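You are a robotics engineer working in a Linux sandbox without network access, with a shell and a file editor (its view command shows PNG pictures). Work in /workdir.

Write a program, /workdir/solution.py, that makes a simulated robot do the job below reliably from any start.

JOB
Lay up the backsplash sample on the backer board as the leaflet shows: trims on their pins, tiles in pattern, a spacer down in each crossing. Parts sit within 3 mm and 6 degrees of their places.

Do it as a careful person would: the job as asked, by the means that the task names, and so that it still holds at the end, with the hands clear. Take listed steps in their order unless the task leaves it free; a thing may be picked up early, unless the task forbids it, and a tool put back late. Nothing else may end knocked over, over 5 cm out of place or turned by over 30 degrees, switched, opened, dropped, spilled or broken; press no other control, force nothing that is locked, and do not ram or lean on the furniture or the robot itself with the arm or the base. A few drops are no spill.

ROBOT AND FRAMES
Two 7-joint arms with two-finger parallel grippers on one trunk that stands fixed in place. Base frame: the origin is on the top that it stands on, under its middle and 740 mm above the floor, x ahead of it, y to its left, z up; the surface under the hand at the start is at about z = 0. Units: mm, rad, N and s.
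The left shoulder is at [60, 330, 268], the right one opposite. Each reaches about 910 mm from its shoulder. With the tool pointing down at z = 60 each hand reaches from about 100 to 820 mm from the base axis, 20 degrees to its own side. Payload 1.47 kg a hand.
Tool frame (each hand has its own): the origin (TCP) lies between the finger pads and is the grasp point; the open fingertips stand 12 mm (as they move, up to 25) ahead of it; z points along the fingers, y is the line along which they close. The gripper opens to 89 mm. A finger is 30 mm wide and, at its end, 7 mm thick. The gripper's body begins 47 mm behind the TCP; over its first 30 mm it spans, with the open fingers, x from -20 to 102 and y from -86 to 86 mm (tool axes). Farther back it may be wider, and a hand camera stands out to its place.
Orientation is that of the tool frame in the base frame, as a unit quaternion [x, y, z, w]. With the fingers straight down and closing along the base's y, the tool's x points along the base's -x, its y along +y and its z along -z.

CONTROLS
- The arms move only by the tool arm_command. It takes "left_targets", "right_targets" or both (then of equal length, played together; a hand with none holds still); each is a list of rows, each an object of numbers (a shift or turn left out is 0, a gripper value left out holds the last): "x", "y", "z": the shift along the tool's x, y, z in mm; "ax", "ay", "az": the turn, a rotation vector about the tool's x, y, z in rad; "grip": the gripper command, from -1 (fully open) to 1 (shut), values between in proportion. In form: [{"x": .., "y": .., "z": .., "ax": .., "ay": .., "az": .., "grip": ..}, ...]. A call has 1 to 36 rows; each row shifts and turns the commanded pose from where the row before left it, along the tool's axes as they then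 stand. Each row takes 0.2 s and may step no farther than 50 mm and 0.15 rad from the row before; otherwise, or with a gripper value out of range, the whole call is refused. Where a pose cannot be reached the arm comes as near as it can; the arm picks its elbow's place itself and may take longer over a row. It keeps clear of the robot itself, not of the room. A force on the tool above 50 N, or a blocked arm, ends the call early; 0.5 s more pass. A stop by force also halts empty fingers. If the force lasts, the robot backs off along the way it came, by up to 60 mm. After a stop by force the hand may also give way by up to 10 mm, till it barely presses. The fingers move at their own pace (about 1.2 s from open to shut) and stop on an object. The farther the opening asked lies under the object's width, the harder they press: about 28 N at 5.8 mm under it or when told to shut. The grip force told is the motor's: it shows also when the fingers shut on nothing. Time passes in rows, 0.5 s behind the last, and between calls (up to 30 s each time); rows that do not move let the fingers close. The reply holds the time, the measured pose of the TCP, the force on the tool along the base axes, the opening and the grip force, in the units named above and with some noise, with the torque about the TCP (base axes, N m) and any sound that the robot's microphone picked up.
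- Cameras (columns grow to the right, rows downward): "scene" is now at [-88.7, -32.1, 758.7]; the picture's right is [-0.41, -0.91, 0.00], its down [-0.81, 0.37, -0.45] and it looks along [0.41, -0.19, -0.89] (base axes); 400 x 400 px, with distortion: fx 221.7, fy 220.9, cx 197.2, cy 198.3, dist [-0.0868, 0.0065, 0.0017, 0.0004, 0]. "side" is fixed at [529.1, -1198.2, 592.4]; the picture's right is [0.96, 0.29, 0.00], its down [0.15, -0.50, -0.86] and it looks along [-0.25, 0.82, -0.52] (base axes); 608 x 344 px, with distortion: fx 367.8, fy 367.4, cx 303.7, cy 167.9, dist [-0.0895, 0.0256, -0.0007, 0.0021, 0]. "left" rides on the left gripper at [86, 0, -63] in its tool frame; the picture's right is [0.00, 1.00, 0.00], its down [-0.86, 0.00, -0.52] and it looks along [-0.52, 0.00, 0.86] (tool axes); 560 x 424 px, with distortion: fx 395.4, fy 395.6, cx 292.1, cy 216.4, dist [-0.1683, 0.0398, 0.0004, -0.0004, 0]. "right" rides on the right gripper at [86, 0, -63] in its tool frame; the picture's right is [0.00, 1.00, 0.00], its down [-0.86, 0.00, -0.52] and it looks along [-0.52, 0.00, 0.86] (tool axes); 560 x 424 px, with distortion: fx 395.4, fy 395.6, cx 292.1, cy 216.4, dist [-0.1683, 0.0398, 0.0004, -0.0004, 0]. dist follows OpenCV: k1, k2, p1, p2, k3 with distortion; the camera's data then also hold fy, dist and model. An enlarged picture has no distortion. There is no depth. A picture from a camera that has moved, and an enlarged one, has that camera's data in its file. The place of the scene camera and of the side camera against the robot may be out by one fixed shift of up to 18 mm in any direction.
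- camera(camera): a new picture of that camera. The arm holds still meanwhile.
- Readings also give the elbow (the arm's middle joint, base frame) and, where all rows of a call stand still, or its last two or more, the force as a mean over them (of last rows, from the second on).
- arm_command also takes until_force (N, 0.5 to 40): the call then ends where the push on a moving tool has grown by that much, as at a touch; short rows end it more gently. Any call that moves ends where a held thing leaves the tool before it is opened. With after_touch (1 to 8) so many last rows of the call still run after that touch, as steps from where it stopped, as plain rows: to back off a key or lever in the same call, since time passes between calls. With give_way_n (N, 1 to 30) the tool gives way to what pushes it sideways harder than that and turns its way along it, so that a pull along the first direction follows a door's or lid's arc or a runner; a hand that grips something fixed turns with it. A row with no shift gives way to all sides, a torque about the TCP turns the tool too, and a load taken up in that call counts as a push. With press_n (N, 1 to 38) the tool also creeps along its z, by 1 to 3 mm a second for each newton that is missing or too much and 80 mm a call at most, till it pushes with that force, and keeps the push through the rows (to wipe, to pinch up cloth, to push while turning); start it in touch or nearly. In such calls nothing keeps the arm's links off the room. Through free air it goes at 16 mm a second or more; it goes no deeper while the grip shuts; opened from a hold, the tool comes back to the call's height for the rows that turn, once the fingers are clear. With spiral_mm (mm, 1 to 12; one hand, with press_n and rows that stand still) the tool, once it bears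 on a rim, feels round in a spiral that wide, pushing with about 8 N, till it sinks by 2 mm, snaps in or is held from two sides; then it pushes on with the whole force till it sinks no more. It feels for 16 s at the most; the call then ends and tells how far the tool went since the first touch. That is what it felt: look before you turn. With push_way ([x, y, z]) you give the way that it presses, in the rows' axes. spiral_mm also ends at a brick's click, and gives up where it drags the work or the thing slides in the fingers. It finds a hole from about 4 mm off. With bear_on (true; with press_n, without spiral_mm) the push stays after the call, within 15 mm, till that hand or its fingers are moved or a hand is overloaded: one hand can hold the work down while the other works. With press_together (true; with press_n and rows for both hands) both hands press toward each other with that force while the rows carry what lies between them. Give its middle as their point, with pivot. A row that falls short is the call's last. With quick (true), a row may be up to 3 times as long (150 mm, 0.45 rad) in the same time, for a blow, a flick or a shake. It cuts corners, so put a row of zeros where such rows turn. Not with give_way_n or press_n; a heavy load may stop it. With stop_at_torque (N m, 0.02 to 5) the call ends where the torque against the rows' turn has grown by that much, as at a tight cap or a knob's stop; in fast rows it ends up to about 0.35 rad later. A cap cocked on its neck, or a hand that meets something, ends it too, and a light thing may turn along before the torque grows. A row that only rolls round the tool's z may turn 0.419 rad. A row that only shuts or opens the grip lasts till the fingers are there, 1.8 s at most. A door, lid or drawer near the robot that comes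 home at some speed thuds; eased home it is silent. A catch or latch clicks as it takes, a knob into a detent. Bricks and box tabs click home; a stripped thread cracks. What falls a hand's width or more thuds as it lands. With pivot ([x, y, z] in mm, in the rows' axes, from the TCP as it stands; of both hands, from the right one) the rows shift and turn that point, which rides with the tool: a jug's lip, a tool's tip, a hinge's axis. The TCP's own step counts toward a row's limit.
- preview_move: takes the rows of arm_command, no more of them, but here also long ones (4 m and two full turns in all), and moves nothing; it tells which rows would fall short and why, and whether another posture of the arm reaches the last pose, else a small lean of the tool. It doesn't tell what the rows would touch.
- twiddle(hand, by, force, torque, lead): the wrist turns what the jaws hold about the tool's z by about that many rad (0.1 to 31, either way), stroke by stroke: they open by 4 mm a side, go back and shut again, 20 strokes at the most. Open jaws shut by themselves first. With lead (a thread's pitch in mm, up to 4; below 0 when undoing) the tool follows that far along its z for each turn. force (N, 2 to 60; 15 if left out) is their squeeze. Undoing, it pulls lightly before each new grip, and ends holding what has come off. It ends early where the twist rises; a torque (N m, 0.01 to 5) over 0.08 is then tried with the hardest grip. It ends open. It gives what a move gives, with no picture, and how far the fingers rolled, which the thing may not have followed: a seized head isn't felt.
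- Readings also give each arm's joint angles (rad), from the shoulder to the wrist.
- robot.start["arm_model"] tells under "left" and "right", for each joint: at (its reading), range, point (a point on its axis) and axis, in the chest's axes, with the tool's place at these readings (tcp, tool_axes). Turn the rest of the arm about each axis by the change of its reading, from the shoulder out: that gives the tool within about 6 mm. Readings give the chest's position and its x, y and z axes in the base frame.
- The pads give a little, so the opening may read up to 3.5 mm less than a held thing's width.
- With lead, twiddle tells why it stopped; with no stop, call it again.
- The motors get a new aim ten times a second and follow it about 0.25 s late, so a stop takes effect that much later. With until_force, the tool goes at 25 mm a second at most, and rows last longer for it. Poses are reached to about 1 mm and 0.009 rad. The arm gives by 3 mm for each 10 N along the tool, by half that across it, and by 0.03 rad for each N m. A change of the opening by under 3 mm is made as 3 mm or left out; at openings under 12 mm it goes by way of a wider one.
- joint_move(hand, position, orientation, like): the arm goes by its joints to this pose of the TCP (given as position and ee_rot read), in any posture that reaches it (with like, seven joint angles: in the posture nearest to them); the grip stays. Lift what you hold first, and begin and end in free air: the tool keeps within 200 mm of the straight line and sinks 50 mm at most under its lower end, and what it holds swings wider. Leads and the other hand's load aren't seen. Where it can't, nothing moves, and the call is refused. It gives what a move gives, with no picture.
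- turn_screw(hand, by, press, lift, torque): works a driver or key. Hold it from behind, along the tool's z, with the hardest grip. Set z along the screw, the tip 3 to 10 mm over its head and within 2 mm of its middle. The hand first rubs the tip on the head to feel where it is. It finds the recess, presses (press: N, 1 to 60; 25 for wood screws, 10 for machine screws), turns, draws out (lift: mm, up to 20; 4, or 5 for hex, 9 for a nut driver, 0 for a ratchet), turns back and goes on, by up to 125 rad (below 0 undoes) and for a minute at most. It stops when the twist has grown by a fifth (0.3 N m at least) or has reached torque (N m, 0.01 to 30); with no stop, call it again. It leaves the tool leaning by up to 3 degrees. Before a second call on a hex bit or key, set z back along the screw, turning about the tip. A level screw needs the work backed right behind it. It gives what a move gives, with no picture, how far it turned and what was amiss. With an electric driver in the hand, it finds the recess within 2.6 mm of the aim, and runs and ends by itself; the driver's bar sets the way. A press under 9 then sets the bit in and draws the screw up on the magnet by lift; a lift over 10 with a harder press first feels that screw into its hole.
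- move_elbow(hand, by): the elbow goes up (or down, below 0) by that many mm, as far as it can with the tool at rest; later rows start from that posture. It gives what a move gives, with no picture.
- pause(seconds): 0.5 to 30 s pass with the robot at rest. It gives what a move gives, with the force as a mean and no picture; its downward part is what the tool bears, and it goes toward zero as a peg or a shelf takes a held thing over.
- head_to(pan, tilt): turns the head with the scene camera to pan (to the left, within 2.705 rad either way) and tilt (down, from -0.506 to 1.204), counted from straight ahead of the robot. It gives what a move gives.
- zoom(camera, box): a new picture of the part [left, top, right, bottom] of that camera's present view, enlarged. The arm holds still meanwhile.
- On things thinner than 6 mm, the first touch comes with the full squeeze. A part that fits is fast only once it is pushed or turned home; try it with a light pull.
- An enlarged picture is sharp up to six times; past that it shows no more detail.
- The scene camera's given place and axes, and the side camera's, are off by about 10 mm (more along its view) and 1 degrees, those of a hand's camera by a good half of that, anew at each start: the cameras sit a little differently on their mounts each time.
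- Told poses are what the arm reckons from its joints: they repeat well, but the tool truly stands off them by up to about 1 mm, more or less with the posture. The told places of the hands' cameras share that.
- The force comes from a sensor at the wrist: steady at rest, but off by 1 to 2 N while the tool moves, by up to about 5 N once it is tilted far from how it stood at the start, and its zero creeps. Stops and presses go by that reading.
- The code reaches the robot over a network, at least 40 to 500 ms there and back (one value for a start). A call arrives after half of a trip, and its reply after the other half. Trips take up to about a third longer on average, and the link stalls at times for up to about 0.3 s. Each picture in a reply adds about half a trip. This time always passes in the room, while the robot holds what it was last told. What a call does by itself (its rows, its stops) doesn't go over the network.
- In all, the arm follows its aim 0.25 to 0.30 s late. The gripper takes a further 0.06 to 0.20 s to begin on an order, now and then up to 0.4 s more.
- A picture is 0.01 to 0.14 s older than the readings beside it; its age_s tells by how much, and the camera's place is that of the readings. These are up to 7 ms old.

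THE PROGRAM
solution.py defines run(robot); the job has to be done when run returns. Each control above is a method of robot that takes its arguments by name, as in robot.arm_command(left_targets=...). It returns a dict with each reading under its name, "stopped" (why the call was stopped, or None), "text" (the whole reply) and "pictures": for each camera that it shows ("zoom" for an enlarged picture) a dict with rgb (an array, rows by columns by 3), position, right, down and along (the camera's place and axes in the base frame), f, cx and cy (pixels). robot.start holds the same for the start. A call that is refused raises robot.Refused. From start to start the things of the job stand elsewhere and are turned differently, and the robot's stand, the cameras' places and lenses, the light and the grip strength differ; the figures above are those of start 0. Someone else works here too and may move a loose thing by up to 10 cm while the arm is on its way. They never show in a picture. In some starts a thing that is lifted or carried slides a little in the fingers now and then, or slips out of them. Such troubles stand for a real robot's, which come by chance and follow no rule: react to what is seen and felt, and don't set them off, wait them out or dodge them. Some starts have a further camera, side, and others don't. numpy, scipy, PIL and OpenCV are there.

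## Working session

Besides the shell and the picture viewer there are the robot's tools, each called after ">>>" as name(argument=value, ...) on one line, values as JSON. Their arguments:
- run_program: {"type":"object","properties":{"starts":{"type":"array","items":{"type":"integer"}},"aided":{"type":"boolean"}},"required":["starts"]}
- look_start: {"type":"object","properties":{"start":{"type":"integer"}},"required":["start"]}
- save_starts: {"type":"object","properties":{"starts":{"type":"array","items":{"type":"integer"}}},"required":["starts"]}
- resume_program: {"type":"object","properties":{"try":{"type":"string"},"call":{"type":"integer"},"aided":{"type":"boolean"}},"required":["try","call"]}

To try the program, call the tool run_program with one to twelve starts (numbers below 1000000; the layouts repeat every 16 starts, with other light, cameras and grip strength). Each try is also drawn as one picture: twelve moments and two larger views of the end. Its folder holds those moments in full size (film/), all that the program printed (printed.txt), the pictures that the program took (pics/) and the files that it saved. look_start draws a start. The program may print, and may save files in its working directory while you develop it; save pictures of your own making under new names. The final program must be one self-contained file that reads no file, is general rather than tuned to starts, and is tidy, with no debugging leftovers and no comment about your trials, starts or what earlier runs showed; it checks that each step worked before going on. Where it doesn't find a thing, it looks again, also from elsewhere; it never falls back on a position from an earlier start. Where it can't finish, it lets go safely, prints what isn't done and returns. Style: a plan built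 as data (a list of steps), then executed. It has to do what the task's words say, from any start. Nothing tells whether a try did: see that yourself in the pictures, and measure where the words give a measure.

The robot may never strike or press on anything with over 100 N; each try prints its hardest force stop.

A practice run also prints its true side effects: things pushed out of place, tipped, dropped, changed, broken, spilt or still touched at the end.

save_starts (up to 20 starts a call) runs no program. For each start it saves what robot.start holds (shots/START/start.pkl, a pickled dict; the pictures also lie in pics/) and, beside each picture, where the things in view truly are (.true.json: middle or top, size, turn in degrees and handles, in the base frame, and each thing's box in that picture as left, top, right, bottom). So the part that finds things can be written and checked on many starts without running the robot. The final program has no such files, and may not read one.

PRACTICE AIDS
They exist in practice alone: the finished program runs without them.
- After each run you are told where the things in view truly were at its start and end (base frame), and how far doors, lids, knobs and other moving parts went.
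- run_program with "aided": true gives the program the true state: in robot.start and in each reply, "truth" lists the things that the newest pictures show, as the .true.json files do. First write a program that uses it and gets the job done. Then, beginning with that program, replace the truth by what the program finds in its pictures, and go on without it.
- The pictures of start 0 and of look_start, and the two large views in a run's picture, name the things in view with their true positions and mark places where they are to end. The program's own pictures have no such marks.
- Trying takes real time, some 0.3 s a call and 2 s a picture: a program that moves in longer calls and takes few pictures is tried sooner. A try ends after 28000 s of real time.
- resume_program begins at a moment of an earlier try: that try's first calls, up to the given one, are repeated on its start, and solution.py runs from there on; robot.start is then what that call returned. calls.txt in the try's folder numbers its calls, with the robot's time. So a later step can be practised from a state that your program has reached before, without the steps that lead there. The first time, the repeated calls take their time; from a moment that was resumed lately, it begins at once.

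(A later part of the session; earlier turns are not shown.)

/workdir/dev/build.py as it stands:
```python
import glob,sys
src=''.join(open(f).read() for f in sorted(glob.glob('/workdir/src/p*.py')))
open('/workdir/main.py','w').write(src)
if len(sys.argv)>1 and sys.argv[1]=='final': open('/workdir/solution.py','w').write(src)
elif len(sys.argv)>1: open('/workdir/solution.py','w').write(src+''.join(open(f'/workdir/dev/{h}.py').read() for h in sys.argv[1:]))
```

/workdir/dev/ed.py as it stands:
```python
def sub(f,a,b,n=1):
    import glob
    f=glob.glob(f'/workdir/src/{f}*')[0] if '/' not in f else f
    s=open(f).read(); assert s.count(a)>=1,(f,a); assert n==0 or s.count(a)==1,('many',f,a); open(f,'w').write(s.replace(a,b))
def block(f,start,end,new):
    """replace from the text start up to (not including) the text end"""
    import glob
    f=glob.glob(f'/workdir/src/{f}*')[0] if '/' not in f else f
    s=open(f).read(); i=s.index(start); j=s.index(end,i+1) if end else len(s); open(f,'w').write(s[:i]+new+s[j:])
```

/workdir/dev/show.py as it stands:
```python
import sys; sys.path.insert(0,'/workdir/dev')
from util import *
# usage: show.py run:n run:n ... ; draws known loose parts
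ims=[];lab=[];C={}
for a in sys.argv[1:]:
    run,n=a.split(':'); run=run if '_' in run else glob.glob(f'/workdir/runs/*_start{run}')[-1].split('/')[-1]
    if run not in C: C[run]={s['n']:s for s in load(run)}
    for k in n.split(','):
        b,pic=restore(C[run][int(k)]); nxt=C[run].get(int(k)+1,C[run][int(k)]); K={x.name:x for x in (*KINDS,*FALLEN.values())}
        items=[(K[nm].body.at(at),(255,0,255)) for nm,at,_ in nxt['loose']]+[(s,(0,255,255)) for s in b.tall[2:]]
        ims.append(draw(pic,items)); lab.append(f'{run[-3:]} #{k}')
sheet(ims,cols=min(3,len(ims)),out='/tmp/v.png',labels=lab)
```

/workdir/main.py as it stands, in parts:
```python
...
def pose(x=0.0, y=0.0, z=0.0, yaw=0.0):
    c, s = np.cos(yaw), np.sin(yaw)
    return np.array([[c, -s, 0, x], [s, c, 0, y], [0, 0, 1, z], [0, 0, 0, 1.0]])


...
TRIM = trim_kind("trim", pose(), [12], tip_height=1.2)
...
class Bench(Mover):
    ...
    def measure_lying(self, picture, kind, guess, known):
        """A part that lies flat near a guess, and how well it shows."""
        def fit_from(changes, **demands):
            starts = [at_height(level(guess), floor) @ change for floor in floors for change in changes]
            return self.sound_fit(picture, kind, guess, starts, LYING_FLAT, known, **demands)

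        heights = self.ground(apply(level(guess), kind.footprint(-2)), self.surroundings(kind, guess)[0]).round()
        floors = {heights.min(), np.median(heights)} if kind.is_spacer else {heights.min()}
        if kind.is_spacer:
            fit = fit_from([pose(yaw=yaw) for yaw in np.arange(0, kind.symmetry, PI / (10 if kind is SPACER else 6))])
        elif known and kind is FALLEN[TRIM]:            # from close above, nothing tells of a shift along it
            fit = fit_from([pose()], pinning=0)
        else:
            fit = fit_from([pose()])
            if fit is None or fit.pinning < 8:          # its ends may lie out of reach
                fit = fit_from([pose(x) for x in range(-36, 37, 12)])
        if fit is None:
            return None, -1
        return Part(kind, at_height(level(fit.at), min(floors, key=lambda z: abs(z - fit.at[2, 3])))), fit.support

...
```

View /tmp/v.png

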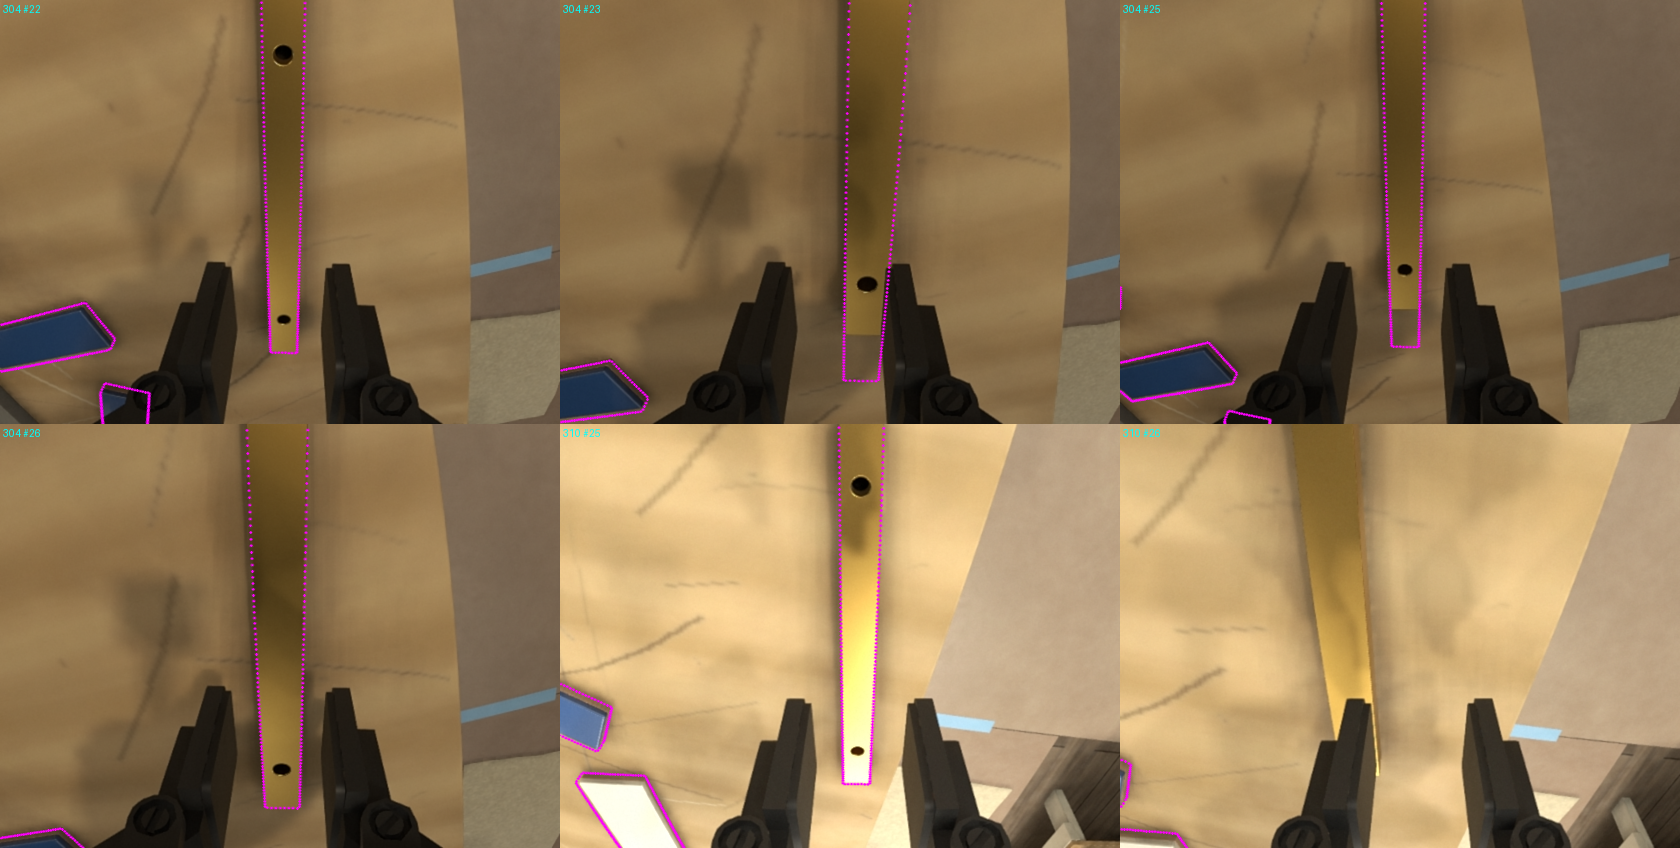

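```bash
cd /workdir && export OMP_NUM_THREADS=1 && python3 - <<'E'
import sys; sys.path.insert(0,'/workdir/dev')
from ed import *
sub('p6','''                fit = fit_from([pose(x) for x in range(-36, 37, 12)])
''','''                span = 108 if known and kind is TRIM else 36
                fit = fit_from([pose(x) for x in range(-span, span + 1, 12)])
''')
E
python3 dev/build.py; grep -a "=====" runs/030_start306/log.txt | cut -c1-110; dev/L 030_start306 835 1130 | grep -av "fit_board\|picture\|in_hand\|line_up" | cut -c1-150 | head -90
```

```text
[ 146.1 c76] lay ===== left trim: (-169.8,3.9,12.0 y89.9) misfit 0.94 [cpu 1.03]
[ 172.8 c96] lay ===== right trim: (169.5,3.9,12.0 y89.9) misfit 0.86 [cpu 0.34]
[ 214.1 c130] lay ===== left white tile of row 1: (-109.1,-70.2,12.0 y0.1) misfit 0.99 [cpu 0.52]
[ 261.8 c169] lay ===== right white tile of row 1: (108.6,-69.9,12.0 y0.0) misfit 0.39 [cpu 0.61]
[ 305.0 c202] lay ===== middle green tile of row 1: (-0.6,-69.9,12.0 y0.0) misfit 0.61 [cpu 0.54]
[ 369.1 c250] lay ===== left green tile of row 2: (-108.6,-15.0,12.0 y-0.2) misfit 0.76 [cpu 0.51]
[ 420.9 c289] lay ===== right green tile of row 2: (108.9,-15.2,12.0 y0.3) misfit 0.86 [cpu 0.57]
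[ 462.0 c321] lay ===== middle white tile of row 2: (0.2,-16.4,12.0 y-0.1) misfit 0.67 [cpu 0.57]
[ 500.7 c352] lay ===== left blue liner of row 3: (-108.1,31.2,12.0 y0.0) misfit 0.70 [cpu 0.52]
[ 538.2 c382] lay ===== right blue liner of row 3: (108.4,31.1,12.0 y-0.3) misfit 0.67 [cpu 0.48]
[ 611.2 c433] lay ===== middle blue liner of row 3: (-0.2,31.1,12.0 y0.3) misfit 0.62 [cpu 0.59]
[ 680.1 c487] lay ===== left white tile of row 4: (-108.8,76.5,12.0 y0.2) misfit 0.60 [cpu 0.57]
[ 776.5 c542] lay ===== right white tile of row 4: (108.0,77.4,12.0 y-0.0) misfit 0.68 [cpu 1.20]
[ 838.2 c585] lay ===== middle green tile of row 4: (0.8,76.5,12.0 y-0.3) misfit 0.83 [cpu 0.99]
[ 889.1 c618] lay ===== left spacer over row 1: (-53.8,-43.0,12.0 y0.4) misfit 0.16 [cpu 0.90]
[ 915.8 c639] lay ===== right spacer over row 1: (53.3,-43.4,12.0 y-0.2) misfit 0.55 [cpu 0.93]
[ 941.0 c658] lay ===== left spacer over row 2: (-54.1,11.8,12.0 y0.3) misfit 0.27 [cpu 0.89]
[ 966.8 c678] lay ===== right spacer over row 2: (54.7,12.4,12.0 y5.1) misfit 2.02 [cpu 0.70]
[ 996.5 c701] lay ===== left spacer over row 3: (-53.1,50.0,12.0 y0.0) misfit 0.62 [cpu 0.80]
[1215.2 c846] lay ===== right spacer over row 3: (54.9,50.1,12.0 y-0.3) misfit 0.63 [cpu 1.23]
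[ 838.2 c584] enter 6 routes -> left cost 0.0 (383.6,-194.8,78.0 y-90.8)
[ 838.2 c585] gauge #133 green tile (0.8,76.5,12.0 y-0.3) 17/48 pin1
[ 838.2 c585] finish ----- middle green tile of row 4
[ 838.2 c585] lay ===== middle green tile of row 4: (0.8,76.5,12.0 y-0.3) misfit 0.83
[ 844.8 c588] enter 250 routes -> left cost -12.0 (330.2,-207.5,170.0 y0.0)
[ 844.8 c589] measure ODD #134 fallen spacer (98.6,-233.7,0.0 y169.2)
[ 844.8 c589] note #134 green:0 white:0 blue :0 trim:0 space:6
[ 847.3 c590] enter 250 routes -> left cost -11.0 (403.0,-207.5,170.0 y0.0)
[ 847.3 c591] note #135 green:0 white:0 blue :0 trim:0 space:6
[ 850.1 c592] enter 249 routes -> left cost -12.0 (326.4,-284.1,170.0 y-30.0)
[ 850.1 c593] note #136 green:0 white:0 blue :0 trim:0 space:6
[ 850.1 c593] doubtful_steps DOUBT ['right trim'] [cpu 2.02]
[ 864.3 c598] enter 3 routes -> right cost 0.0 (306.2,-447.1,78.0 y89.2)
[ 864.3 c599] gauge #137 trim (168.9,3.4,12.0 y90.0) 121/126 pin56
[ 864.3 c599] finish ----- right trim
[ 869.6 c603] enter 1152 routes -> right cost 0.7 (480.4,-171.0,100.0 y88.3) (480.4,-171.0,37.1 y88.3) (480.4,-171.0,82.1 y88.3) (264.4,-154.4,82.1 y8
[ 869.6 c604] note wanted (481.0,-169.9,0.0 y88.0) #138 green:0 white:0 blue :0 trim:0 space:6
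[ 871.5 c606] enter 192 routes -> right cost 0.7 (481.0,-169.9,100.0 y88.0) (481.0,-169.9,37.1 y88.0) (481.0,-169.9,82.1 y88.0) (264.4,-154.4,82.1 y89
[ 872.8 c608] note wanted (480.9,-169.7,0.0 y87.8) #139 green:0 white:0 blue :0 trim:0 space:6
[ 876.2 c609] feel_down by 28.0 short 0.1
[ 878.3 c610] pick_up spacer (480.9,-169.7,0.0 y87.8) hold (0.0,0.0,37.4 y-0.0) w 14.0
[ 886.4 c615] feel_down by 15.0 short 3.6
[ 889.1 c618] gauge #141 spacer (-53.8,-43.0,12.0 y0.4) 54/56 pin31
[ 889.1 c618] finish ----- left spacer over row 1
[ 889.1 c618] lay ===== left spacer over row 1: (-53.8,-43.0,12.0 y0.4) misfit 0.16
[ 893.7 c622] enter 960 routes -> right cost 0.9 (460.8,-337.8,100.0 y33.6) (460.8,-337.8,37.1 y33.6) (460.8,-337.8,82.1 y33.6) (262.7,-263.3,82.1 y-0
[ 893.7 c623] note wanted (461.4,-337.4,0.0 y33.3) #142 green:0 white:0 blue :0 trim:0 space:5
[ 895.7 c625] enter 192 routes -> right cost 1.4 (461.4,-337.4,100.0 y33.3) (461.4,-337.4,37.1 y33.3) (461.4,-337.4,82.1 y33.3) (262.7,-263.3,82.1 y-9
[ 896.9 c627] note wanted (461.6,-337.3,0.0 y33.1) #143 green:0 white:0 blue :0 trim:0 space:5
[ 900.2 c628] feel_down by 28.0 short -0.4
[ 902.2 c629] pick_up spacer (461.6,-337.3,0.0 y33.1) hold (0.0,0.0,36.9 y-0.0) w 14.0
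[ 913.6 c636] feel_down by 15.0 short 3.4
[ 915.8 c639] gauge #146 spacer (53.3,-43.4,12.0 y-0.2) 50/51 pin36
[ 915.8 c639] finish ----- right spacer over row 1
[ 915.8 c639] lay ===== right spacer over row 1: (53.3,-43.4,12.0 y-0.2) misfit 0.55
[ 922.2 c643] enter 768 routes -> right cost 0.7 (479.4,-110.8,100.0 y68.4) (479.4,-110.8,37.1 y68.4) (479.4,-110.8,82.1 y68.4) (319.3,-155.7,82.1 y89
[ 922.2 c644] note wanted (479.6,-110.5,0.0 y-19.2) #147 green:0 white:0 blue :0 trim:0 space:4
[ 924.1 c646] enter 192 routes -> right cost 0.7 (479.6,-110.5,100.0 y70.8) (479.6,-110.5,37.1 y70.8) (479.6,-110.5,82.1 y70.8) (319.3,-155.7,82.1 y89
[ 925.4 c648] note wanted (479.6,-110.4,0.0 y-19.9) #148 green:0 white:0 blue :0 trim:0 space:4
[ 928.8 c649] feel_down by 28.0 short 0.5
[ 930.8 c650] pick_up spacer (479.6,-110.4,0.0 y-19.9) hold (-0.0,-0.0,37.5 y90.0) w 14.0
[ 938.3 c655] feel_down by 15.0 short 3.5
[ 941.0 c658] gauge #150 spacer (-54.1,11.8,12.0 y0.3) 51/53 pin29
[ 941.0 c658] finish ----- left spacer over row 2
[ 941.0 c658] lay ===== left spacer over row 2: (-54.1,11.8,12.0 y0.3) misfit 0.27
[ 945.7 c662] enter 576 routes -> right cost 0.9 (471.8,-42.3,100.0 y81.8) (471.8,-42.3,37.1 y81.8) (471.8,-42.3,82.1 y81.8) (317.8,-264.1,82.1 y89.2)
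[ 945.7 c663] note wanted (472.2,-41.8,0.0 y83.0) #151 green:0 white:0 blue :0 trim:0 space:3
[ 947.5 c665] enter 192 routes -> right cost 0.9 (472.2,-41.8,100.0 y83.0) (472.2,-41.8,37.1 y83.0) (472.2,-41.8,82.1 y83.0) (317.8,-264.1,82.1 y89.2)
[ 948.8 c667] note wanted (472.1,-42.0,0.0 y81.7) #152 green:0 white:0 blue :0 trim:0 space:3
[ 953.1 c669] feel_down by 28.0 short -0.0
[ 955.2 c670] pick_up spacer (472.1,-42.0,0.0 y81.7) hold (0.0,0.0,37.3 y-0.0) w 14.0
[ 964.0 c675] feel_down by 15.0 short 3.7
[ 966.8 c678] gauge #154 spacer (54.7,12.4,12.0 y5.1) 43/64 pin25
[ 966.8 c678] finish ----- right spacer over row 2
[ 966.8 c678] lay ===== right spacer over row 2: (54.7,12.4,12.0 y5.1) misfit 2.02
[ 974.0 c683] enter 384 routes -> right cost 9.9 (563.1,-381.5,100.0 y107.7 tilt-0.0,-12.6) (563.1,-381.5,38.9 y107.7 tilt-0.0,-12.6) (563.1,-381.5,83
[ 974.0 c684] note wanted (561.2,-375.7,0.0 y20.3) #155 green:0 white:0 blue :0 trim:0 space:2
[ 975.9 c686] enter 192 routes -> right cost 9.9 (563.2,-380.9,100.0 y110.3 tilt-0.0,-12.6) (563.2,-380.9,38.9 y110.3 tilt-0.0,-12.6) (563.2,-380.9,83
[ 977.1 c688] note wanted (561.2,-375.6,0.0 y22.7) #156 green:0 white:0 blue :0 trim:0 space:2
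[ 981.4 c690] feel_down by 28.0 short -0.1
[ 983.5 c691] pick_up spacer (561.2,-375.6,0.0 y22.7) hold (0.0,-5.6,39.0 y90.0 tilt-0.0,-12.6) w 14.0
[ 994.3 c698] feel_down by 15.0 short 4.5
[ 996.5 c701] gauge #159 spacer (-53.1,50.0,12.0 y0.0) 33/41 pin25
[ 996.5 c701] finish ----- left spacer over row 3
[ 996.5 c701] lay ===== left spacer over row 3: (-53.1,50.0,12.0 y0.0) misfit 0.62
[ 996.5 c701] enter 192 routes -> NONE
[ 996.5 c701] move_aside -> False
[ 996.5 c701] drag_clear -> False
[ 996.5 c701] move_aside -> False
[ 996.5 c701] SETBACK no spacer can be brought to its place
[ 999.7 c703] enter 250 routes -> right cost -11.9 (334.2,-147.8,200.0 y120.0)
[ 999.7 c704] note #160 green:0 white:0 blue :0 trim:0 space:0
[1001.9 c705] enter 250 routes -> right cost -12.0 (290.8,-41.1,200.0 y90.0)
[1001.9 c706] note #161 green:0 white:0 blue :0 trim:0 space:0
[1004.8 c707] enter 246 routes -> right cost -11.4 (231.4,56.3,315.0 y90.0)
[1004.8 c708] note #162 green:0 white:0 blue :0 trim:0 space:1
[1008.1 c709] enter 250 routes -> right cost -12.0 (330.2,-206.9,170.0 y0.0)
[1008.1 c710] measure ODD #163 fallen spacer (103.5,-232.1,0.0 y29.3)
[1008.1 c710] note #163 green:0 white:0 blue :0 trim:0 space:1
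[1013.1 c711] enter 250 routes -> right cost -12.0 (287.6,-168.6,170.0 y150.0)
[1013.1 c712] note #164 green:0 white:0 blue :0 trim:0 space:1
[1015.7 c713] enter 249 routes -> right cost -11.6 (325.9,-245.3,170.0 y150.0)
[1015.7 c714] note #165 green:0 white:0 blue :0 trim:0 space:1
[1018.6 c715] enter 250 routes -> right cost -12.0 (369.7,-136.6,170.0 y180.0)
[1018.6 c716] note #166 green:0 white:0 blue :0 trim:0 space:1
[1018.6 c716] doubtful_steps DOUBT [] [cpu 3.21]
[1018.6 c716] enter 192 routes -> NONE
[1018.6 c716] move_aside -> False
[1023.6 c719] enter 8 routes -> right cost 6.0 (111.7,-227.5,115.8 y-150.7 tilt0.0,-43.0) (111.7,-227.5,55.8 y-150.7 tilt0.0,-43.0) (151.0,-205.5,55.8
[1023.6 c720] SETBACK the spacer is not where it was
```

```bash
cd /workdir && export OMP_NUM_THREADS=1; grep -a -A22 "survey" runs/030_start306/log.txt | grep -a spacer; dev/L 030_start306 1023 1240 | grep -av "fit_board\|picture\|in_hand\|line_up" | cut -c1-190 | head -70; python3 dev/show.py 030_start306:134,163,167,168,169,170
```

```text
        spacer (110.7,-230.3,0.0 y31.4) from 437
        spacer (471.9,-42.0,0.0 y82.9) from 446
        spacer (481.2,-170.3,0.0 y88.5) from 322
        spacer (478.5,-111.0,0.0 y-20.7) from 308
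        spacer (461.2,-337.9,0.0 y31.7) from 227
        spacer (560.3,-377.0,0.0 y22.1) from 575
[1023.6 c719] enter 8 routes -> right cost 6.0 (111.7,-227.5,115.8 y-150.7 tilt0.0,-43.0) (111.7,-227.5,55.8 y-150.7 tilt0.0,-43.0) (151.0,-205.5,55.8 y-150.7 tilt0.0,-43
[1023.6 c720] SETBACK the spacer is not where it was
[1026.6 c721] enter 218 routes -> right cost -10.8 (88.0,-164.6,200.0 y180.0)
[1026.6 c722] note #168 green:0 white:0 blue :0 trim:0 space:1
[1030.9 c723] enter 250 routes -> right cost -12.0 (330.2,-206.9,170.0 y0.0)
[1030.9 c724] note #169 green:0 white:0 blue :0 trim:0 space:1
[1035.8 c725] enter 250 routes -> right cost -12.0 (287.6,-168.6,170.0 y150.0)
[1035.8 c726] note #170 green:0 white:0 blue :0 trim:0 space:1
[1038.4 c727] enter 249 routes -> right cost -11.6 (325.9,-245.3,170.0 y150.0)
[1038.4 c728] note #171 green:0 white:0 blue :0 trim:0 space:1
[1041.2 c729] enter 250 routes -> right cost -12.0 (369.7,-136.6,170.0 y180.0)
[1041.2 c730] note #172 green:0 white:0 blue :0 trim:0 space:1
[1041.2 c730] doubtful_steps DOUBT [] [cpu 2.96]
[1061.7 c738] enter 192 routes -> left cost 10.3 (112.8,-224.7,100.0 y77.7 tilt-0.0,12.6) (112.8,-224.7,38.9 y77.7 tilt-0.0,12.6) (112.8,-224.7,83.9 y77.7 tilt-0.0,12.6) 
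[1061.7 c739] note wanted (111.3,-230.5,0.0 y32.8) #173 green:0 white:0 blue :0 trim:0 space:1
[1063.6 c741] enter 192 routes -> left cost 10.2 (112.5,-225.0,100.0 y77.8 tilt0.0,12.6) (112.5,-225.0,38.9 y77.8 tilt0.0,12.6) (112.5,-225.0,83.9 y77.8 tilt0.0,12.6) (35
[1064.9 c743] note wanted (111.7,-230.0,0.0 y32.1) #174 green:0 white:0 blue :0 trim:0 space:1
[1068.3 c744] feel_down by 28.0 short -0.0
[1070.4 c745] pick_up spacer (111.7,-230.0,0.0 y32.1) hold (3.9,3.9,39.2 y45.0 tilt0.0,12.6) w 14.0
[1084.3 c751] feel_down by 15.0 short 12.8
[1088.5 c755] feel_down by 15.0 short 13.9
[1092.7 c759] feel_down by 15.0 short 13.9
[1098.0 c764] feel_down by 15.0 short 12.7
[1103.2 c769] feel_down by 15.0 short 12.5
[1107.5 c773] feel_down by 15.0 short 12.4
[1111.8 c777] feel_down by 15.0 short 12.6
[1116.8 c782] feel_down by 15.0 short 12.5
[1121.0 c786] feel_down by 15.0 short 13.4
[1124.9 c790] feel_down by 15.0 short 13.2
[1126.1 c791] SETBACK the spacer does not go down
[1139.5 c794] feel_down by 50.0 short 4.9
[1152.5 c800] enter 250 routes -> left cost -12.0 (291.9,-206.9,170.0 y180.0)
[1152.5 c801] note #185 green:0 white:0 blue :0 trim:0 space:1
[1155.0 c802] enter 241 routes -> left cost -11.4 (215.2,-206.9,170.0 y180.0)
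[1155.0 c803] note #186 green:0 white:0 blue :0 trim:0 space:1
[1157.5 c804] enter 250 routes -> left cost -12.0 (178.0,-98.3,170.0 y150.0)
[1157.5 c805] note #187 green:0 white:0 blue :0 trim:0 space:1
[1157.5 c805] doubtful_steps DOUBT [] [cpu 2.40]
[1167.3 c808] enter 192 routes -> left cost 10.4 (111.6,-224.5,100.0 y77.7 tilt0.0,12.6) (111.6,-224.5,38.9 y77.7 tilt0.0,12.6) (111.6,-224.5,83.9 y77.7 tilt0.0,12.6) (35
[1167.3 c809] note wanted (111.4,-230.4,0.0 y32.6) #188 green:0 white:0 blue :0 trim:0 space:1
[1169.2 c811] enter 192 routes -> left cost 10.3 (112.6,-225.0,100.0 y77.6 tilt0.0,12.6) (112.6,-225.0,38.9 y77.6 tilt0.0,12.6) (112.6,-225.0,83.9 y77.6 tilt0.0,12.6) (35
[1170.4 c813] note wanted (111.0,-230.6,0.0 y32.9) #189 green:0 white:0 blue :0 trim:0 space:1
[1173.7 c814] feel_down by 28.0 short -0.2
[1175.7 c815] pick_up spacer (111.0,-230.6,0.0 y32.9) hold (3.9,3.9,39.7 y45.0 tilt-0.0,12.6) w 14.0
[1192.0 c824] feel_down by 15.0 short 12.8
[1196.3 c828] feel_down by 15.0 short 12.5
[1200.5 c832] feel_down by 15.0 short 12.5
[1207.2 c839] feel_down by 15.0 short 12.0
[1211.9 c843] feel_down by 15.0 short 3.2
[1215.2 c846] gauge #197 spacer (54.9,50.1,12.0 y-0.3) 34/59 pin30
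[1215.2 c846] finish ----- right spacer over row 3
[1215.2 c846] lay ===== right spacer over row 3: (54.9,50.1,12.0 y-0.3) misfit 0.63 [cpu 1.23]
[1217.7 c847] enter 250 routes -> left cost -12.0 (330.2,-206.9,170.0 y0.0)
[1217.7 c848] note #198 green:0 white:0 blue :0 trim:0 space:0
[1220.2 c849] enter 250 routes -> left cost -10.6 (402.6,-206.9,170.0 y0.0)
[1220.2 c850] note #199 green:0 white:0 blue :0 trim:0 space:0
[1222.9 c851] enter 249 routes -> left cost -12.0 (325.9,-283.6,170.0 y-30.0)
[1222.9 c852] note #200 green:0 white:0 blue :0 trim:0 space:0
[1222.9 c852] doubtful_steps DOUBT ['right trim'] [cpu 2.04]
[1235.4 c856] enter 3 routes -> right cost 0.6 (306.2,-447.1,78.0 y89.2)
[1235.4 c857] gauge #201 trim (169.4,3.4,12.0 y89.7) 120/126 pin57
[1235.4 c857] finish ----- right trim
```

View /tmp/v.png

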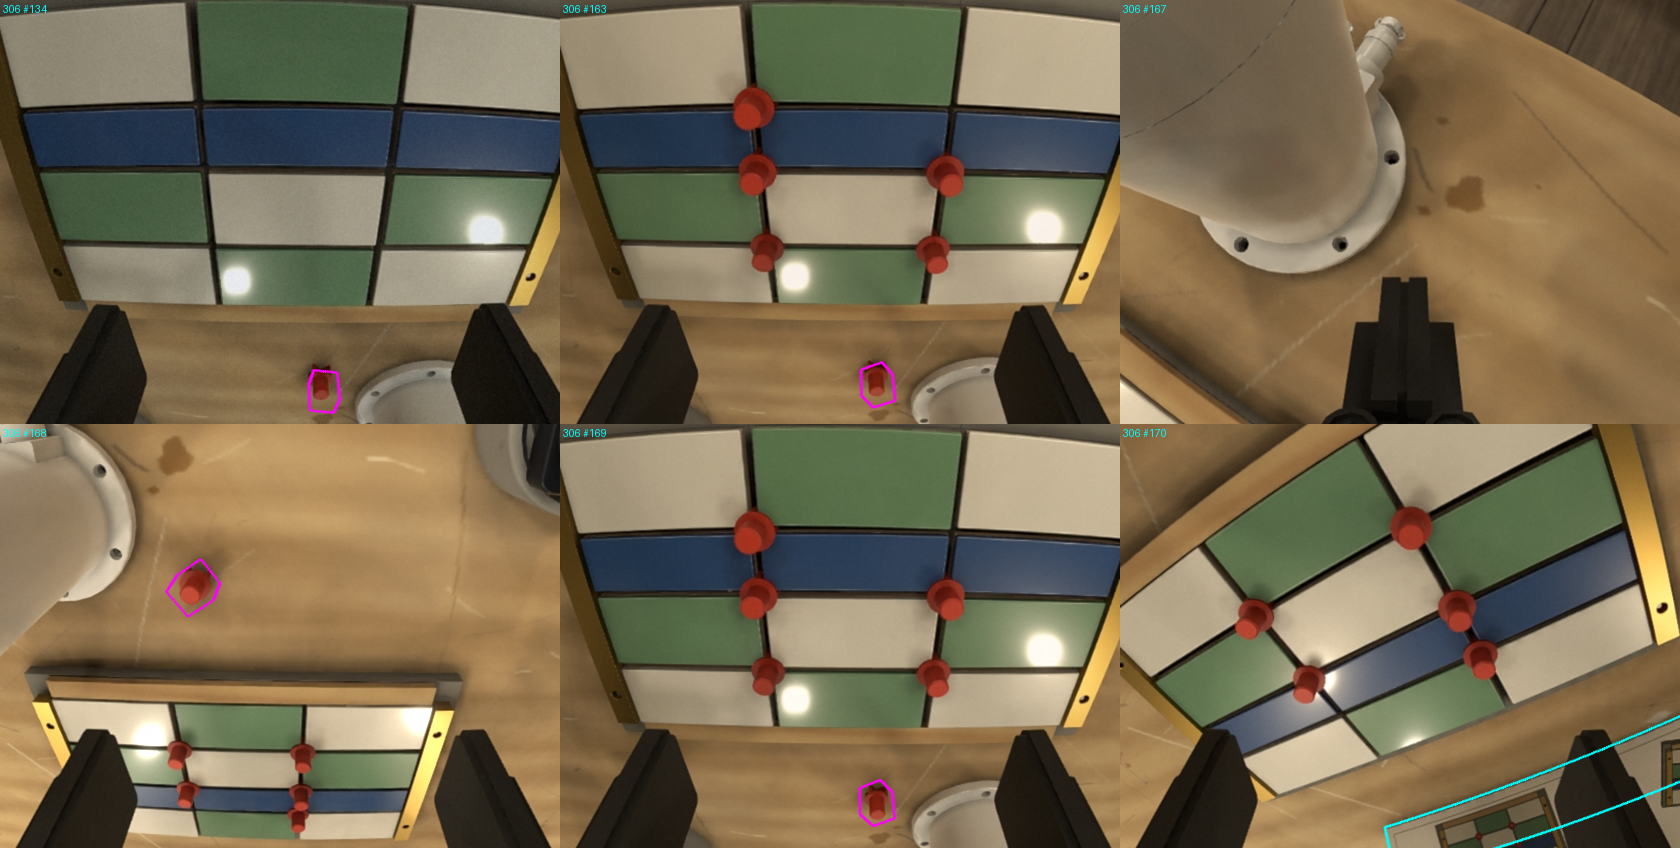

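```bash
cd /workdir && ls && wc -l src/* && cat dev/build.py && ls dev
```

```text
dev
main.py
pics
runs
shots
solution.py
src
start0
   240 src/p1_geometry.py
   174 src/p2_things.py
   224 src/p3_vision.py
   257 src/p4_arm.py
   242 src/p5_mover.py
   427 src/p6_bench.py
   276 src/p7_handler.py
   277 src/p8_job.py
  2117 total
import glob,sys
src=''.join(open(f).read() for f in sorted(glob.glob('/workdir/src/p*.py')))
open('/workdir/main.py','w').write(src)
if len(sys.argv)>1 and sys.argv[1]=='final': open('/workdir/solution.py','w').write(src)
elif len(sys.argv)>1: open('/workdir/solution.py','w').write(src+''.join(open(f'/workdir/dev/{h}.py').read() for h in sys.argv[1:]))
L
S
base.py
build.py
bundle0.py
cam.py
dragtest.py
drops.py
ed.py
edge.py
elbow.py
fallen.py
first.py
hand_eval.py
holds.py
hook.py
job.py
kin0.py
links.py
links2.py
lost.py
note_eval.py
only_survey.py
place_stats.py
plan_test.py
probe.py
probe2.py
prop_data.py
sheet.py
show.py
sim.py
state.py
t1.py
t3.py
t_kin.py
t_start.py
trims.py
util.py
vis_eval.py
```

```bash
cd /workdir && cat src/p1*.py src/p2*.py
```

```text
"""Lay up the backsplash sample: two trims, twelve tiles and six spacers on the backer board.

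The hand cameras find the board, the leaflet (an obstacle) and the loose parts, and are calibrated
on the board's own lines.  PLAN is then worked off step by step.  Every part is lined up with the
board in one picture, set down by touch and looked at again before the next step begins.

Units are mm and rad.  Poses are 4 x 4 matrices, in the base frame unless said otherwise.
"""
import copy
import itertools
from dataclasses import dataclass, field, replace

import cv2
import numpy as np
from scipy.ndimage import gaussian_filter1d
from scipy.optimize import linprog
from scipy.spatial import ConvexHull
from scipy.spatial.transform import Rotation

# ------------------------------------------------------------------------------------ geometry

PI = np.pi
FINGERS_DOWN = np.diag([1.0, -1.0, -1.0, 1.0])


def pose(x=0.0, y=0.0, z=0.0, yaw=0.0):
    c, s = np.cos(yaw), np.sin(yaw)
    return np.array([[c, -s, 0, x], [s, c, 0, y], [0, 0, 1, z], [0, 0, 0, 1.0]])


def twist(change):
    """The pose given by a shift and a rotation vector."""
    result = np.eye(4)
    result[:3, :3] = cv2.Rodrigues(np.array(change[3:], float))[0]
    result[:3, 3] = change[:3]
    return result


def untwist(frame):
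    return np.concatenate([frame[:3, 3], cv2.Rodrigues(frame[:3, :3])[0].ravel()])


def frame_of(position, axes):
    result = np.eye(4)
    result[:3, :3] = Rotation.from_matrix(np.transpose(axes)).as_matrix()
    result[:3, 3] = position
    return result


def inverse(frame):
    return np.linalg.inv(frame)


def apply(frame, points):
    return np.asarray(points, float) @ frame[:3, :3].T + frame[:3, 3]


def heading(frame):
    return np.arctan2(frame[1, 0], frame[0, 0])


def level(frame):
    return pose(*frame[:3, 3], heading(frame))


def tilt(frame):
    return np.arccos(min(abs(frame[2, 2]), 1))


def raised(frame, by):
    return pose(z=by) @ frame


def at_height(frame, z):
    return raised(frame, z - frame[2, 3])


def wrap(angle, period=2 * PI):
    return (angle + period / 2) % period - period / 2


def pitched(angle):
    return twist([0, 0, 0, 0, angle, 0])


def rolled(angle):
    return twist([0, 0, 0, angle, 0, 0])


def turned_like(frame, model, period):
    """The frame, turned by whole periods to head as nearly as it can like the model."""
    turn = heading(model) - heading(frame)
    return frame @ pose(yaw=turn - wrap(turn, period))


def norm(vectors):
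    return np.linalg.norm(vectors, axis=-1)


def unit(vectors):
    return vectors / np.maximum(norm(vectors), 1e-9)[..., None]


def apart(a, b):
    """The level distance between two poses."""
    return norm(a[:2, 3] - b[:2, 3])


def alike(a, b, distance, degrees):
    change = untwist(inverse(a) @ b)
    return norm(change[:3]) < distance and norm(change[3:]) < np.radians(degrees)


def between(a, b, step, turn):
    """Poses on the straight way from a to b, the last being b, at most step and turn apart."""
    change = untwist(inverse(a) @ b)
    count = int(np.ceil(max(norm(change[:3]) / step, norm(change[3:]) / turn, 1e-6)))
    return [a @ twist(change * k / count) for k in range(1, count + 1)]


def lattice(xs, ys, zs):
    return np.array(list(itertools.product(xs, ys, zs)), float)


class Solid:
    """A convex body."""

    def __init__(self, corners):
        self.hull = ConvexHull(corners)
        self.planes = np.unique(self.hull.equations.round(5), axis=0)
        self.middle = (self.hull.max_bound + self.hull.min_bound) / 2
        self.half = (self.hull.max_bound - self.hull.min_bound) / 2
        self.frame = np.eye(4)
        self.depth = 1.0        # it hides a point if it is met within this share of the way there

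    def at(self, frame):
        moved = copy.copy(self)
        moved.frame = frame @ self.frame
        return moved

    def grown(self, by):
        larger = copy.copy(self)
        larger.planes, larger.half = self.planes - (0, 0, 0, by), self.half + by
        return larger

    def as_backdrop(self):
        """The body as one that also hides what is in front of it, by being of the same colour."""
        backdrop = copy.copy(self)
        backdrop.depth = np.inf
        return backdrop

    def distance(self, points):
        """How far the points lie from the body's bounding box."""
        local = apply(inverse(self.frame), points) - self.middle
        return norm(np.maximum(np.abs(local) - self.half, 0))

    def passage(self, starts, ends):
        """The share of their way at which rays enter the body; infinite where they miss it."""
        back = inverse(self.frame)
        starts = apply(back, starts)
        rate = (apply(back, ends) - starts) @ self.planes[:, :3].T
        cut = -(0.15 + self.planes[:, 3] + starts @ self.planes[:, :3].T) / np.where(rate == 0, 1e-9, rate)
        enter = np.where(rate < 0, cut, 0).max(axis=-1)
        return np.where(enter < np.where(rate >= 0, cut, np.inf).min(axis=-1), enter, np.inf)

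    def hides(self, eye, points):
        return self.passage(eye, points) < self.depth

    def top(self, points):
        """The height of the body's upper side over or under the points; zero beside it."""
        feet = points * (1, 1, 0)
        return np.maximum(100.15 - 100 * self.passage(feet + (0, 0, 100), feet), 0)


def block(*layers):
    """A body about the z axis from layers of (half length, half width, z)."""
    return Solid(np.vstack([lattice((-x, x), (-y, y), (z,)) for x, y, z in layers]))


def box(half_length, half_width, bottom, top):
    return block((half_length, half_width, bottom), (half_length, half_width, top))


def drum(*layers):
    """A round body about the z axis from layers of (radius, z)."""
    angles = np.arange(32) * PI / 16
    return Solid([(r * np.cos(a), r * np.sin(a), z) for r, z in layers for a in angles])


# A sketch is an array of marks by which a thing is recognised.  Each mark holds a point, the way
# its edge runs, the normals of the two faces that meet there, and a tint: weights on the logarithms
# of red, green and blue whose sum falls by about one across the edge, from the thing outward.

def stroke(a, b, normals, tint, step):
    a, b = np.array(a, float), np.array(b, float)
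    count = max(1, round(norm(b - a) / step))
    return np.array([[a + (b - a) * (k + 0.5) / count, unit(b - a), *normals, tint]
                     for k in range(count)])


def drawn_line(a, b, tint, step):
    return stroke(a, b, ((0, 0, 1), (0, 0, -1)), tint, step)


def placed_sketch(frame, sketch):
    moved = sketch.copy()
    moved[:, :4] = sketch[:, :4] @ frame[:3, :3].T
    moved[:, 0] += frame[:3, 3]
    return moved


def outline(solid, tint, step):
    hull, strokes = solid.hull, []
    for face, neighbours in enumerate(hull.neighbors):
        for corner, other in enumerate(neighbours):
            normals = hull.equations[[face, other], :3]
            if face < other and normals[0] @ normals[1] < 0.999:
                a, b = hull.points[np.delete(hull.simplices[face], corner)]
                strokes.append(stroke(a, b, normals, tint, step))
    return placed_sketch(solid.frame, np.concatenate(strokes))


@dataclass
class Model:
    """What a thing looks like: its sketch, and the bodies of it that may hide some of its marks."""
    sketch: np.ndarray
    bodies: tuple = ()


def rim_probes(half_length, half_width, inside, outside, step):
    """Pairs of points just inside and just outside a rectangle."""
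    pairs = []
    for sign in (-1, 1):
        for x in np.linspace(inside - half_length, half_length - inside, round(2 * half_length / step)):
            pairs.append([(x, sign * (half_width - inside)), (x, sign * (half_width + outside))])
        for y in np.linspace(inside - half_width, half_width - inside, max(3, round(2 * half_width / step))):
            pairs.append([(sign * (half_length - inside), y), (sign * (half_length + outside), y)])
    return np.array(pairs)


# -------------------------------------------------------------------------- the things and the plan

@dataclass(eq=False)
class Kind:
    """A sort of part.  Its frame lies in the middle of its underside, x along its length."""
    name: str
    body: Solid
    model: Model
    tint: np.ndarray
    hue: tuple                  # ranges of log(red / green) and log(green / blue) against grey
    width: float                # between the finger pads
    tip_height: float           # of the fingertips over its underside, when it is held
    shifts: tuple               # how far from its middle, toward the camera, it may be gripped
    probes: np.ndarray = None
    symmetry: float = PI
    sides: int = 2              # the number of ways round that the hand can take it
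    leans: tuple = (0,)         # of the hand that takes it, about the line between the pads
    fallen_from: "Kind" = None  # for a part on its side: the kind that it is when upright
    righting: np.ndarray = field(default_factory=pose)      # let go in this pose, it comes to rest upright

    @property
    def upright(self):
        return self.fallen_from or self

    @property
    def is_spacer(self):
        return self.probes is None

    @property
    def height(self):
        return 2 * self.body.half[2]

    def has_shape_of(self, other):
        return self.upright.width == other.upright.width

    def footprint(self, margin, z=0.0):
        """Points all over its underside, widened by the margin."""
        return lattice(*(np.linspace(-half, half, int(half / 3) + 2) for half in self.body.half[:2] + margin), (z,))


def tile_kind(name, width, tint, hue):
    half, tint = width / 2, np.array(tint)
    glaze = block((51.9, half - 0.1, 5.3), (51.9, half - 0.1, 7.9), (50.8, half - 1.2, 9))
    return Kind(name, box(52, half, 0, 9), Model(outline(glaze, tint, 3)), tint, hue, width, 0.6,
                (0, 15, -15, 30), rim_probes(52, half, 3, 5, 9))


def trim_kind(name, lie, hole_ends, **grip):
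    """A brass bar with two holes, which show at the given heights of the upright bar."""
    bar, tint = box(98, 8, 0, 12).at(lie), np.array([0, 3.0, -3.0])
    holes = [outline(drum((3.85, z - 0.05), (3.85, z + 0.05)).at(lie @ pose(x)), (-0.6, -0.6, 0), 1)
             for x in (-70, 70) for z in hole_ends]
    body = Solid(apply(lie, bar.hull.points))
    return Kind(name, body, Model(np.concatenate([outline(body, tint, 3), *holes]), [body]), tint,
                ((0.0, 0.45), (0.39, 2.0)), 2 * body.half[1], shifts=(5, 20, 35),
                probes=rim_probes(98, 8, 3, 13, 11), **grip)


def spacer_kind(name, body, lie, **grip):
    """A cross of blades under a flange and a knob.  The roll of a fallen one's blades is left open."""
    blade, tint = block((11, 0.75, 0), (11, 1.5, 2.3), (11, 1.5, 9)), np.array([1.4, -1.4, 0])
    head = [drum((11, 9), (11, 10.5)), drum((7, 10), (7, 26.6), (5.6, 28))]
    cross = [blade, blade.at(pose(yaw=PI / 2))]
    drawn, plain = (head, [drum((11, 0), (11, 9))]) if tilt(lie) else (cross + head, [])
    model = Model(np.concatenate([outline(lump.at(lie), tint, 1) for lump in drawn]),
                  [lump.at(lie).as_backdrop() for lump in drawn + plain])
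    return Kind(name, body, model, tint, ((0.55, 3.0), (-0.4, 0.4)), 14, **grip)


GREEN = tile_kind("green tile", 50, (-3.5, 3.5, 0), ((-0.7, -0.11), (0.03, 0.45)))
WHITE = tile_kind("white tile", 50, (0, 0, 2.2), ((-0.08, 0.07), (-0.1, 0.1)))
LINER = tile_kind("blue liner", 34, (-1.8, 0, 1.8), ((-1.5, -0.04), (-1.2, -0.14)))
TRIM = trim_kind("trim", pose(), [12], tip_height=1.2)
SPACER = spacer_kind("spacer", box(11, 11, 0, 28), pose(),
                     tip_height=11.6, shifts=(0,), symmetry=PI / 2, sides=8, leans=(0, 0.22, -0.22))
ON_ITS_EDGE = pose(0, 6, 8) @ rolled(PI / 2)
ON_ITS_RIMS = pose(-2.75, 0, 10.67) @ pitched(1.815) @ pose(z=-10.5)
FALLEN = {
    TRIM: trim_kind("fallen trim", ON_ITS_EDGE, [0, 12], tip_height=8.0, fallen_from=TRIM,
                    righting=pose(0, -8, 1.5) @ rolled(PI / 4) @ pose(0, 8) @ inverse(ON_ITS_EDGE)),
    SPACER: spacer_kind("fallen spacer", box(15.6, 11, 0, 24), ON_ITS_RIMS, tip_height=1.2, shifts=(12.5,),
                        symmetry=2 * PI, sides=1, leans=(-0.28,), fallen_from=SPACER,
                        righting=pose(9.5) @ pitched(0.35) @ pose(-9.5) @ inverse(ON_ITS_RIMS)),
}
KINDS = (GREEN, WHITE, LINER, TRIM, SPACER)

# The board's frame lies on the table under its middle, x along the batten and y away from it.
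BOARD_TOP = 12.0
SLAB = block((185, 115, 0), (185, 115, 11), (184, 114, BOARD_TOP))
BATTEN = block((160, 9, 11), (160, 9, 18), (159.2, 8.2, 19)).at(pose(y=-104))
PINS = [box(4, 4, 11, 22).at(pose(x, y)) for x in (-169.4, 169.4) for y in (-67, 73)]
NOT_WOOD = np.array([-2.8, 0, 2.8])
WOOD_HUE = ((0.07, 0.26), (0.14, 0.36))
INK = np.array([-4.0, -4.0, -4.0])
BOARD_SKETCH = np.concatenate(
    [[mark for mark in outline(SLAB, NOT_WOOD, 5) if mark[0, 1] > -110 or abs(mark[0, 0]) > 165],
     [mark for mark in outline(BATTEN, -NOT_WOOD, 6) if mark[0, 1] > -97 or abs(mark[0, 0]) > 159]]
    + [drawn_line((-157, y, BOARD_TOP), (157, y, BOARD_TOP), INK, 4) for y in (-43, 11, 49, 103)]
    + [drawn_line((x, -88, BOARD_TOP), (x, 104, BOARD_TOP), INK, 4) for x in (-54, 54)])
BOARD_PROBES = np.array(
    [pair for pair in rim_probes(185, 115, 6, 14, 20) if pair[1, 1] > -115]
    + [[(x, -88), (x, -104)] for x in range(-150, 151, 20)]
    + [[(s * 174, y), (s * 146, y)] for s in (-1, 1) for y in (-101, -104, -107, -110)])

# The leaflet is a card that leans back on a foot; its frame lies in the middle of its lower edge.
CARD = box(212, 150, -3, 0).at(twist([0, 75, 130, PI / 3, 0, 0]))
CARD_FOOT = box(213, 50, 0, 165).at(pose(y=150))
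CARD_MODEL = Model(np.array([mark for mark in outline(CARD, NOT_WOOD, 8) if mark[0, 2] < 90]))
LEAFLET_SHAPE = Solid(np.vstack([lattice((-222, 222), (-8, 205), (-1,)), lattice((-222, 222), (145, 160), (272,))]))
LEAFLET_PROBES = np.array(
    [[(x, 7), (x, -7)] for x in range(-200, 201, 20)]
    + [[(s * 202, y), (s * 222, y)] for s in (-1, 1) for y in (3, 6, 9, 12)])

JOINT = 4.0
FINGER_ROOM = 15.0


@dataclass(frozen=True)
class Step:
    """One part and its place on the board."""
    name: str
    kind: Kind
    x: float
    y: float
    yaw: float = 0.0
    lead: float = 0.0           # a tile is set down this far out, for the finger, and pushed home
    then_check: bool = False    # whether the whole board is looked over after this step

    @property
    def place(self):
        return pose(self.x, self.y, BOARD_TOP, self.yaw)


def row(number, y, ends, middle, lead=FINGER_ROOM - JOINT):
    places = (("left", -108.2, ends), ("right", 108.2, ends), ("middle", 0, middle))
    return [Step(f"{side} {kind.name} of row {number}", kind, x, y, lead=lead) for side, x, kind in places]


def checked(*steps):
    return [*steps[:-1], replace(steps[-1], then_check=True)]


PLAN = [
    Step("left trim", TRIM, -169.4, 3, PI / 2),
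    Step("right trim", TRIM, 169.4, 3, PI / 2),
    *checked(*row(1, -69.9, ends=WHITE, middle=GREEN, lead=FINGER_ROOM),
             *row(2, -15.7, ends=GREEN, middle=WHITE),
             *row(3, 30.5, ends=LINER, middle=LINER),
             *row(4, 76.7, ends=WHITE, middle=GREEN)),
    *checked(*(Step(f"{side} spacer over row {number}", SPACER, x, y)
               for number, y in ((1, -42.8), (2, 11.4), (3, 49.6)) for side, x in (("left", -54), ("right", 54)))),
]


@dataclass(eq=False)
class Part:
    kind: Kind
    at: np.ndarray
    seen_from: float = np.inf   # the camera's distance when it was measured

    @property
    def solid(self):
        return self.kind.body.at(self.at)

    def may_be(self, kind, at):
        """Whether something of that kind at that pose has to be this part."""
        overlaps = self.solid.distance(at[:3, 3]) < 3 and abs((at - self.at)[2, 3]) < 3
        return kind.has_shape_of(self.kind) and (overlaps or apart(at, self.at) < 20)


class Setback(Exception):
    """Something did not go as meant; the step may be tried again."""
```

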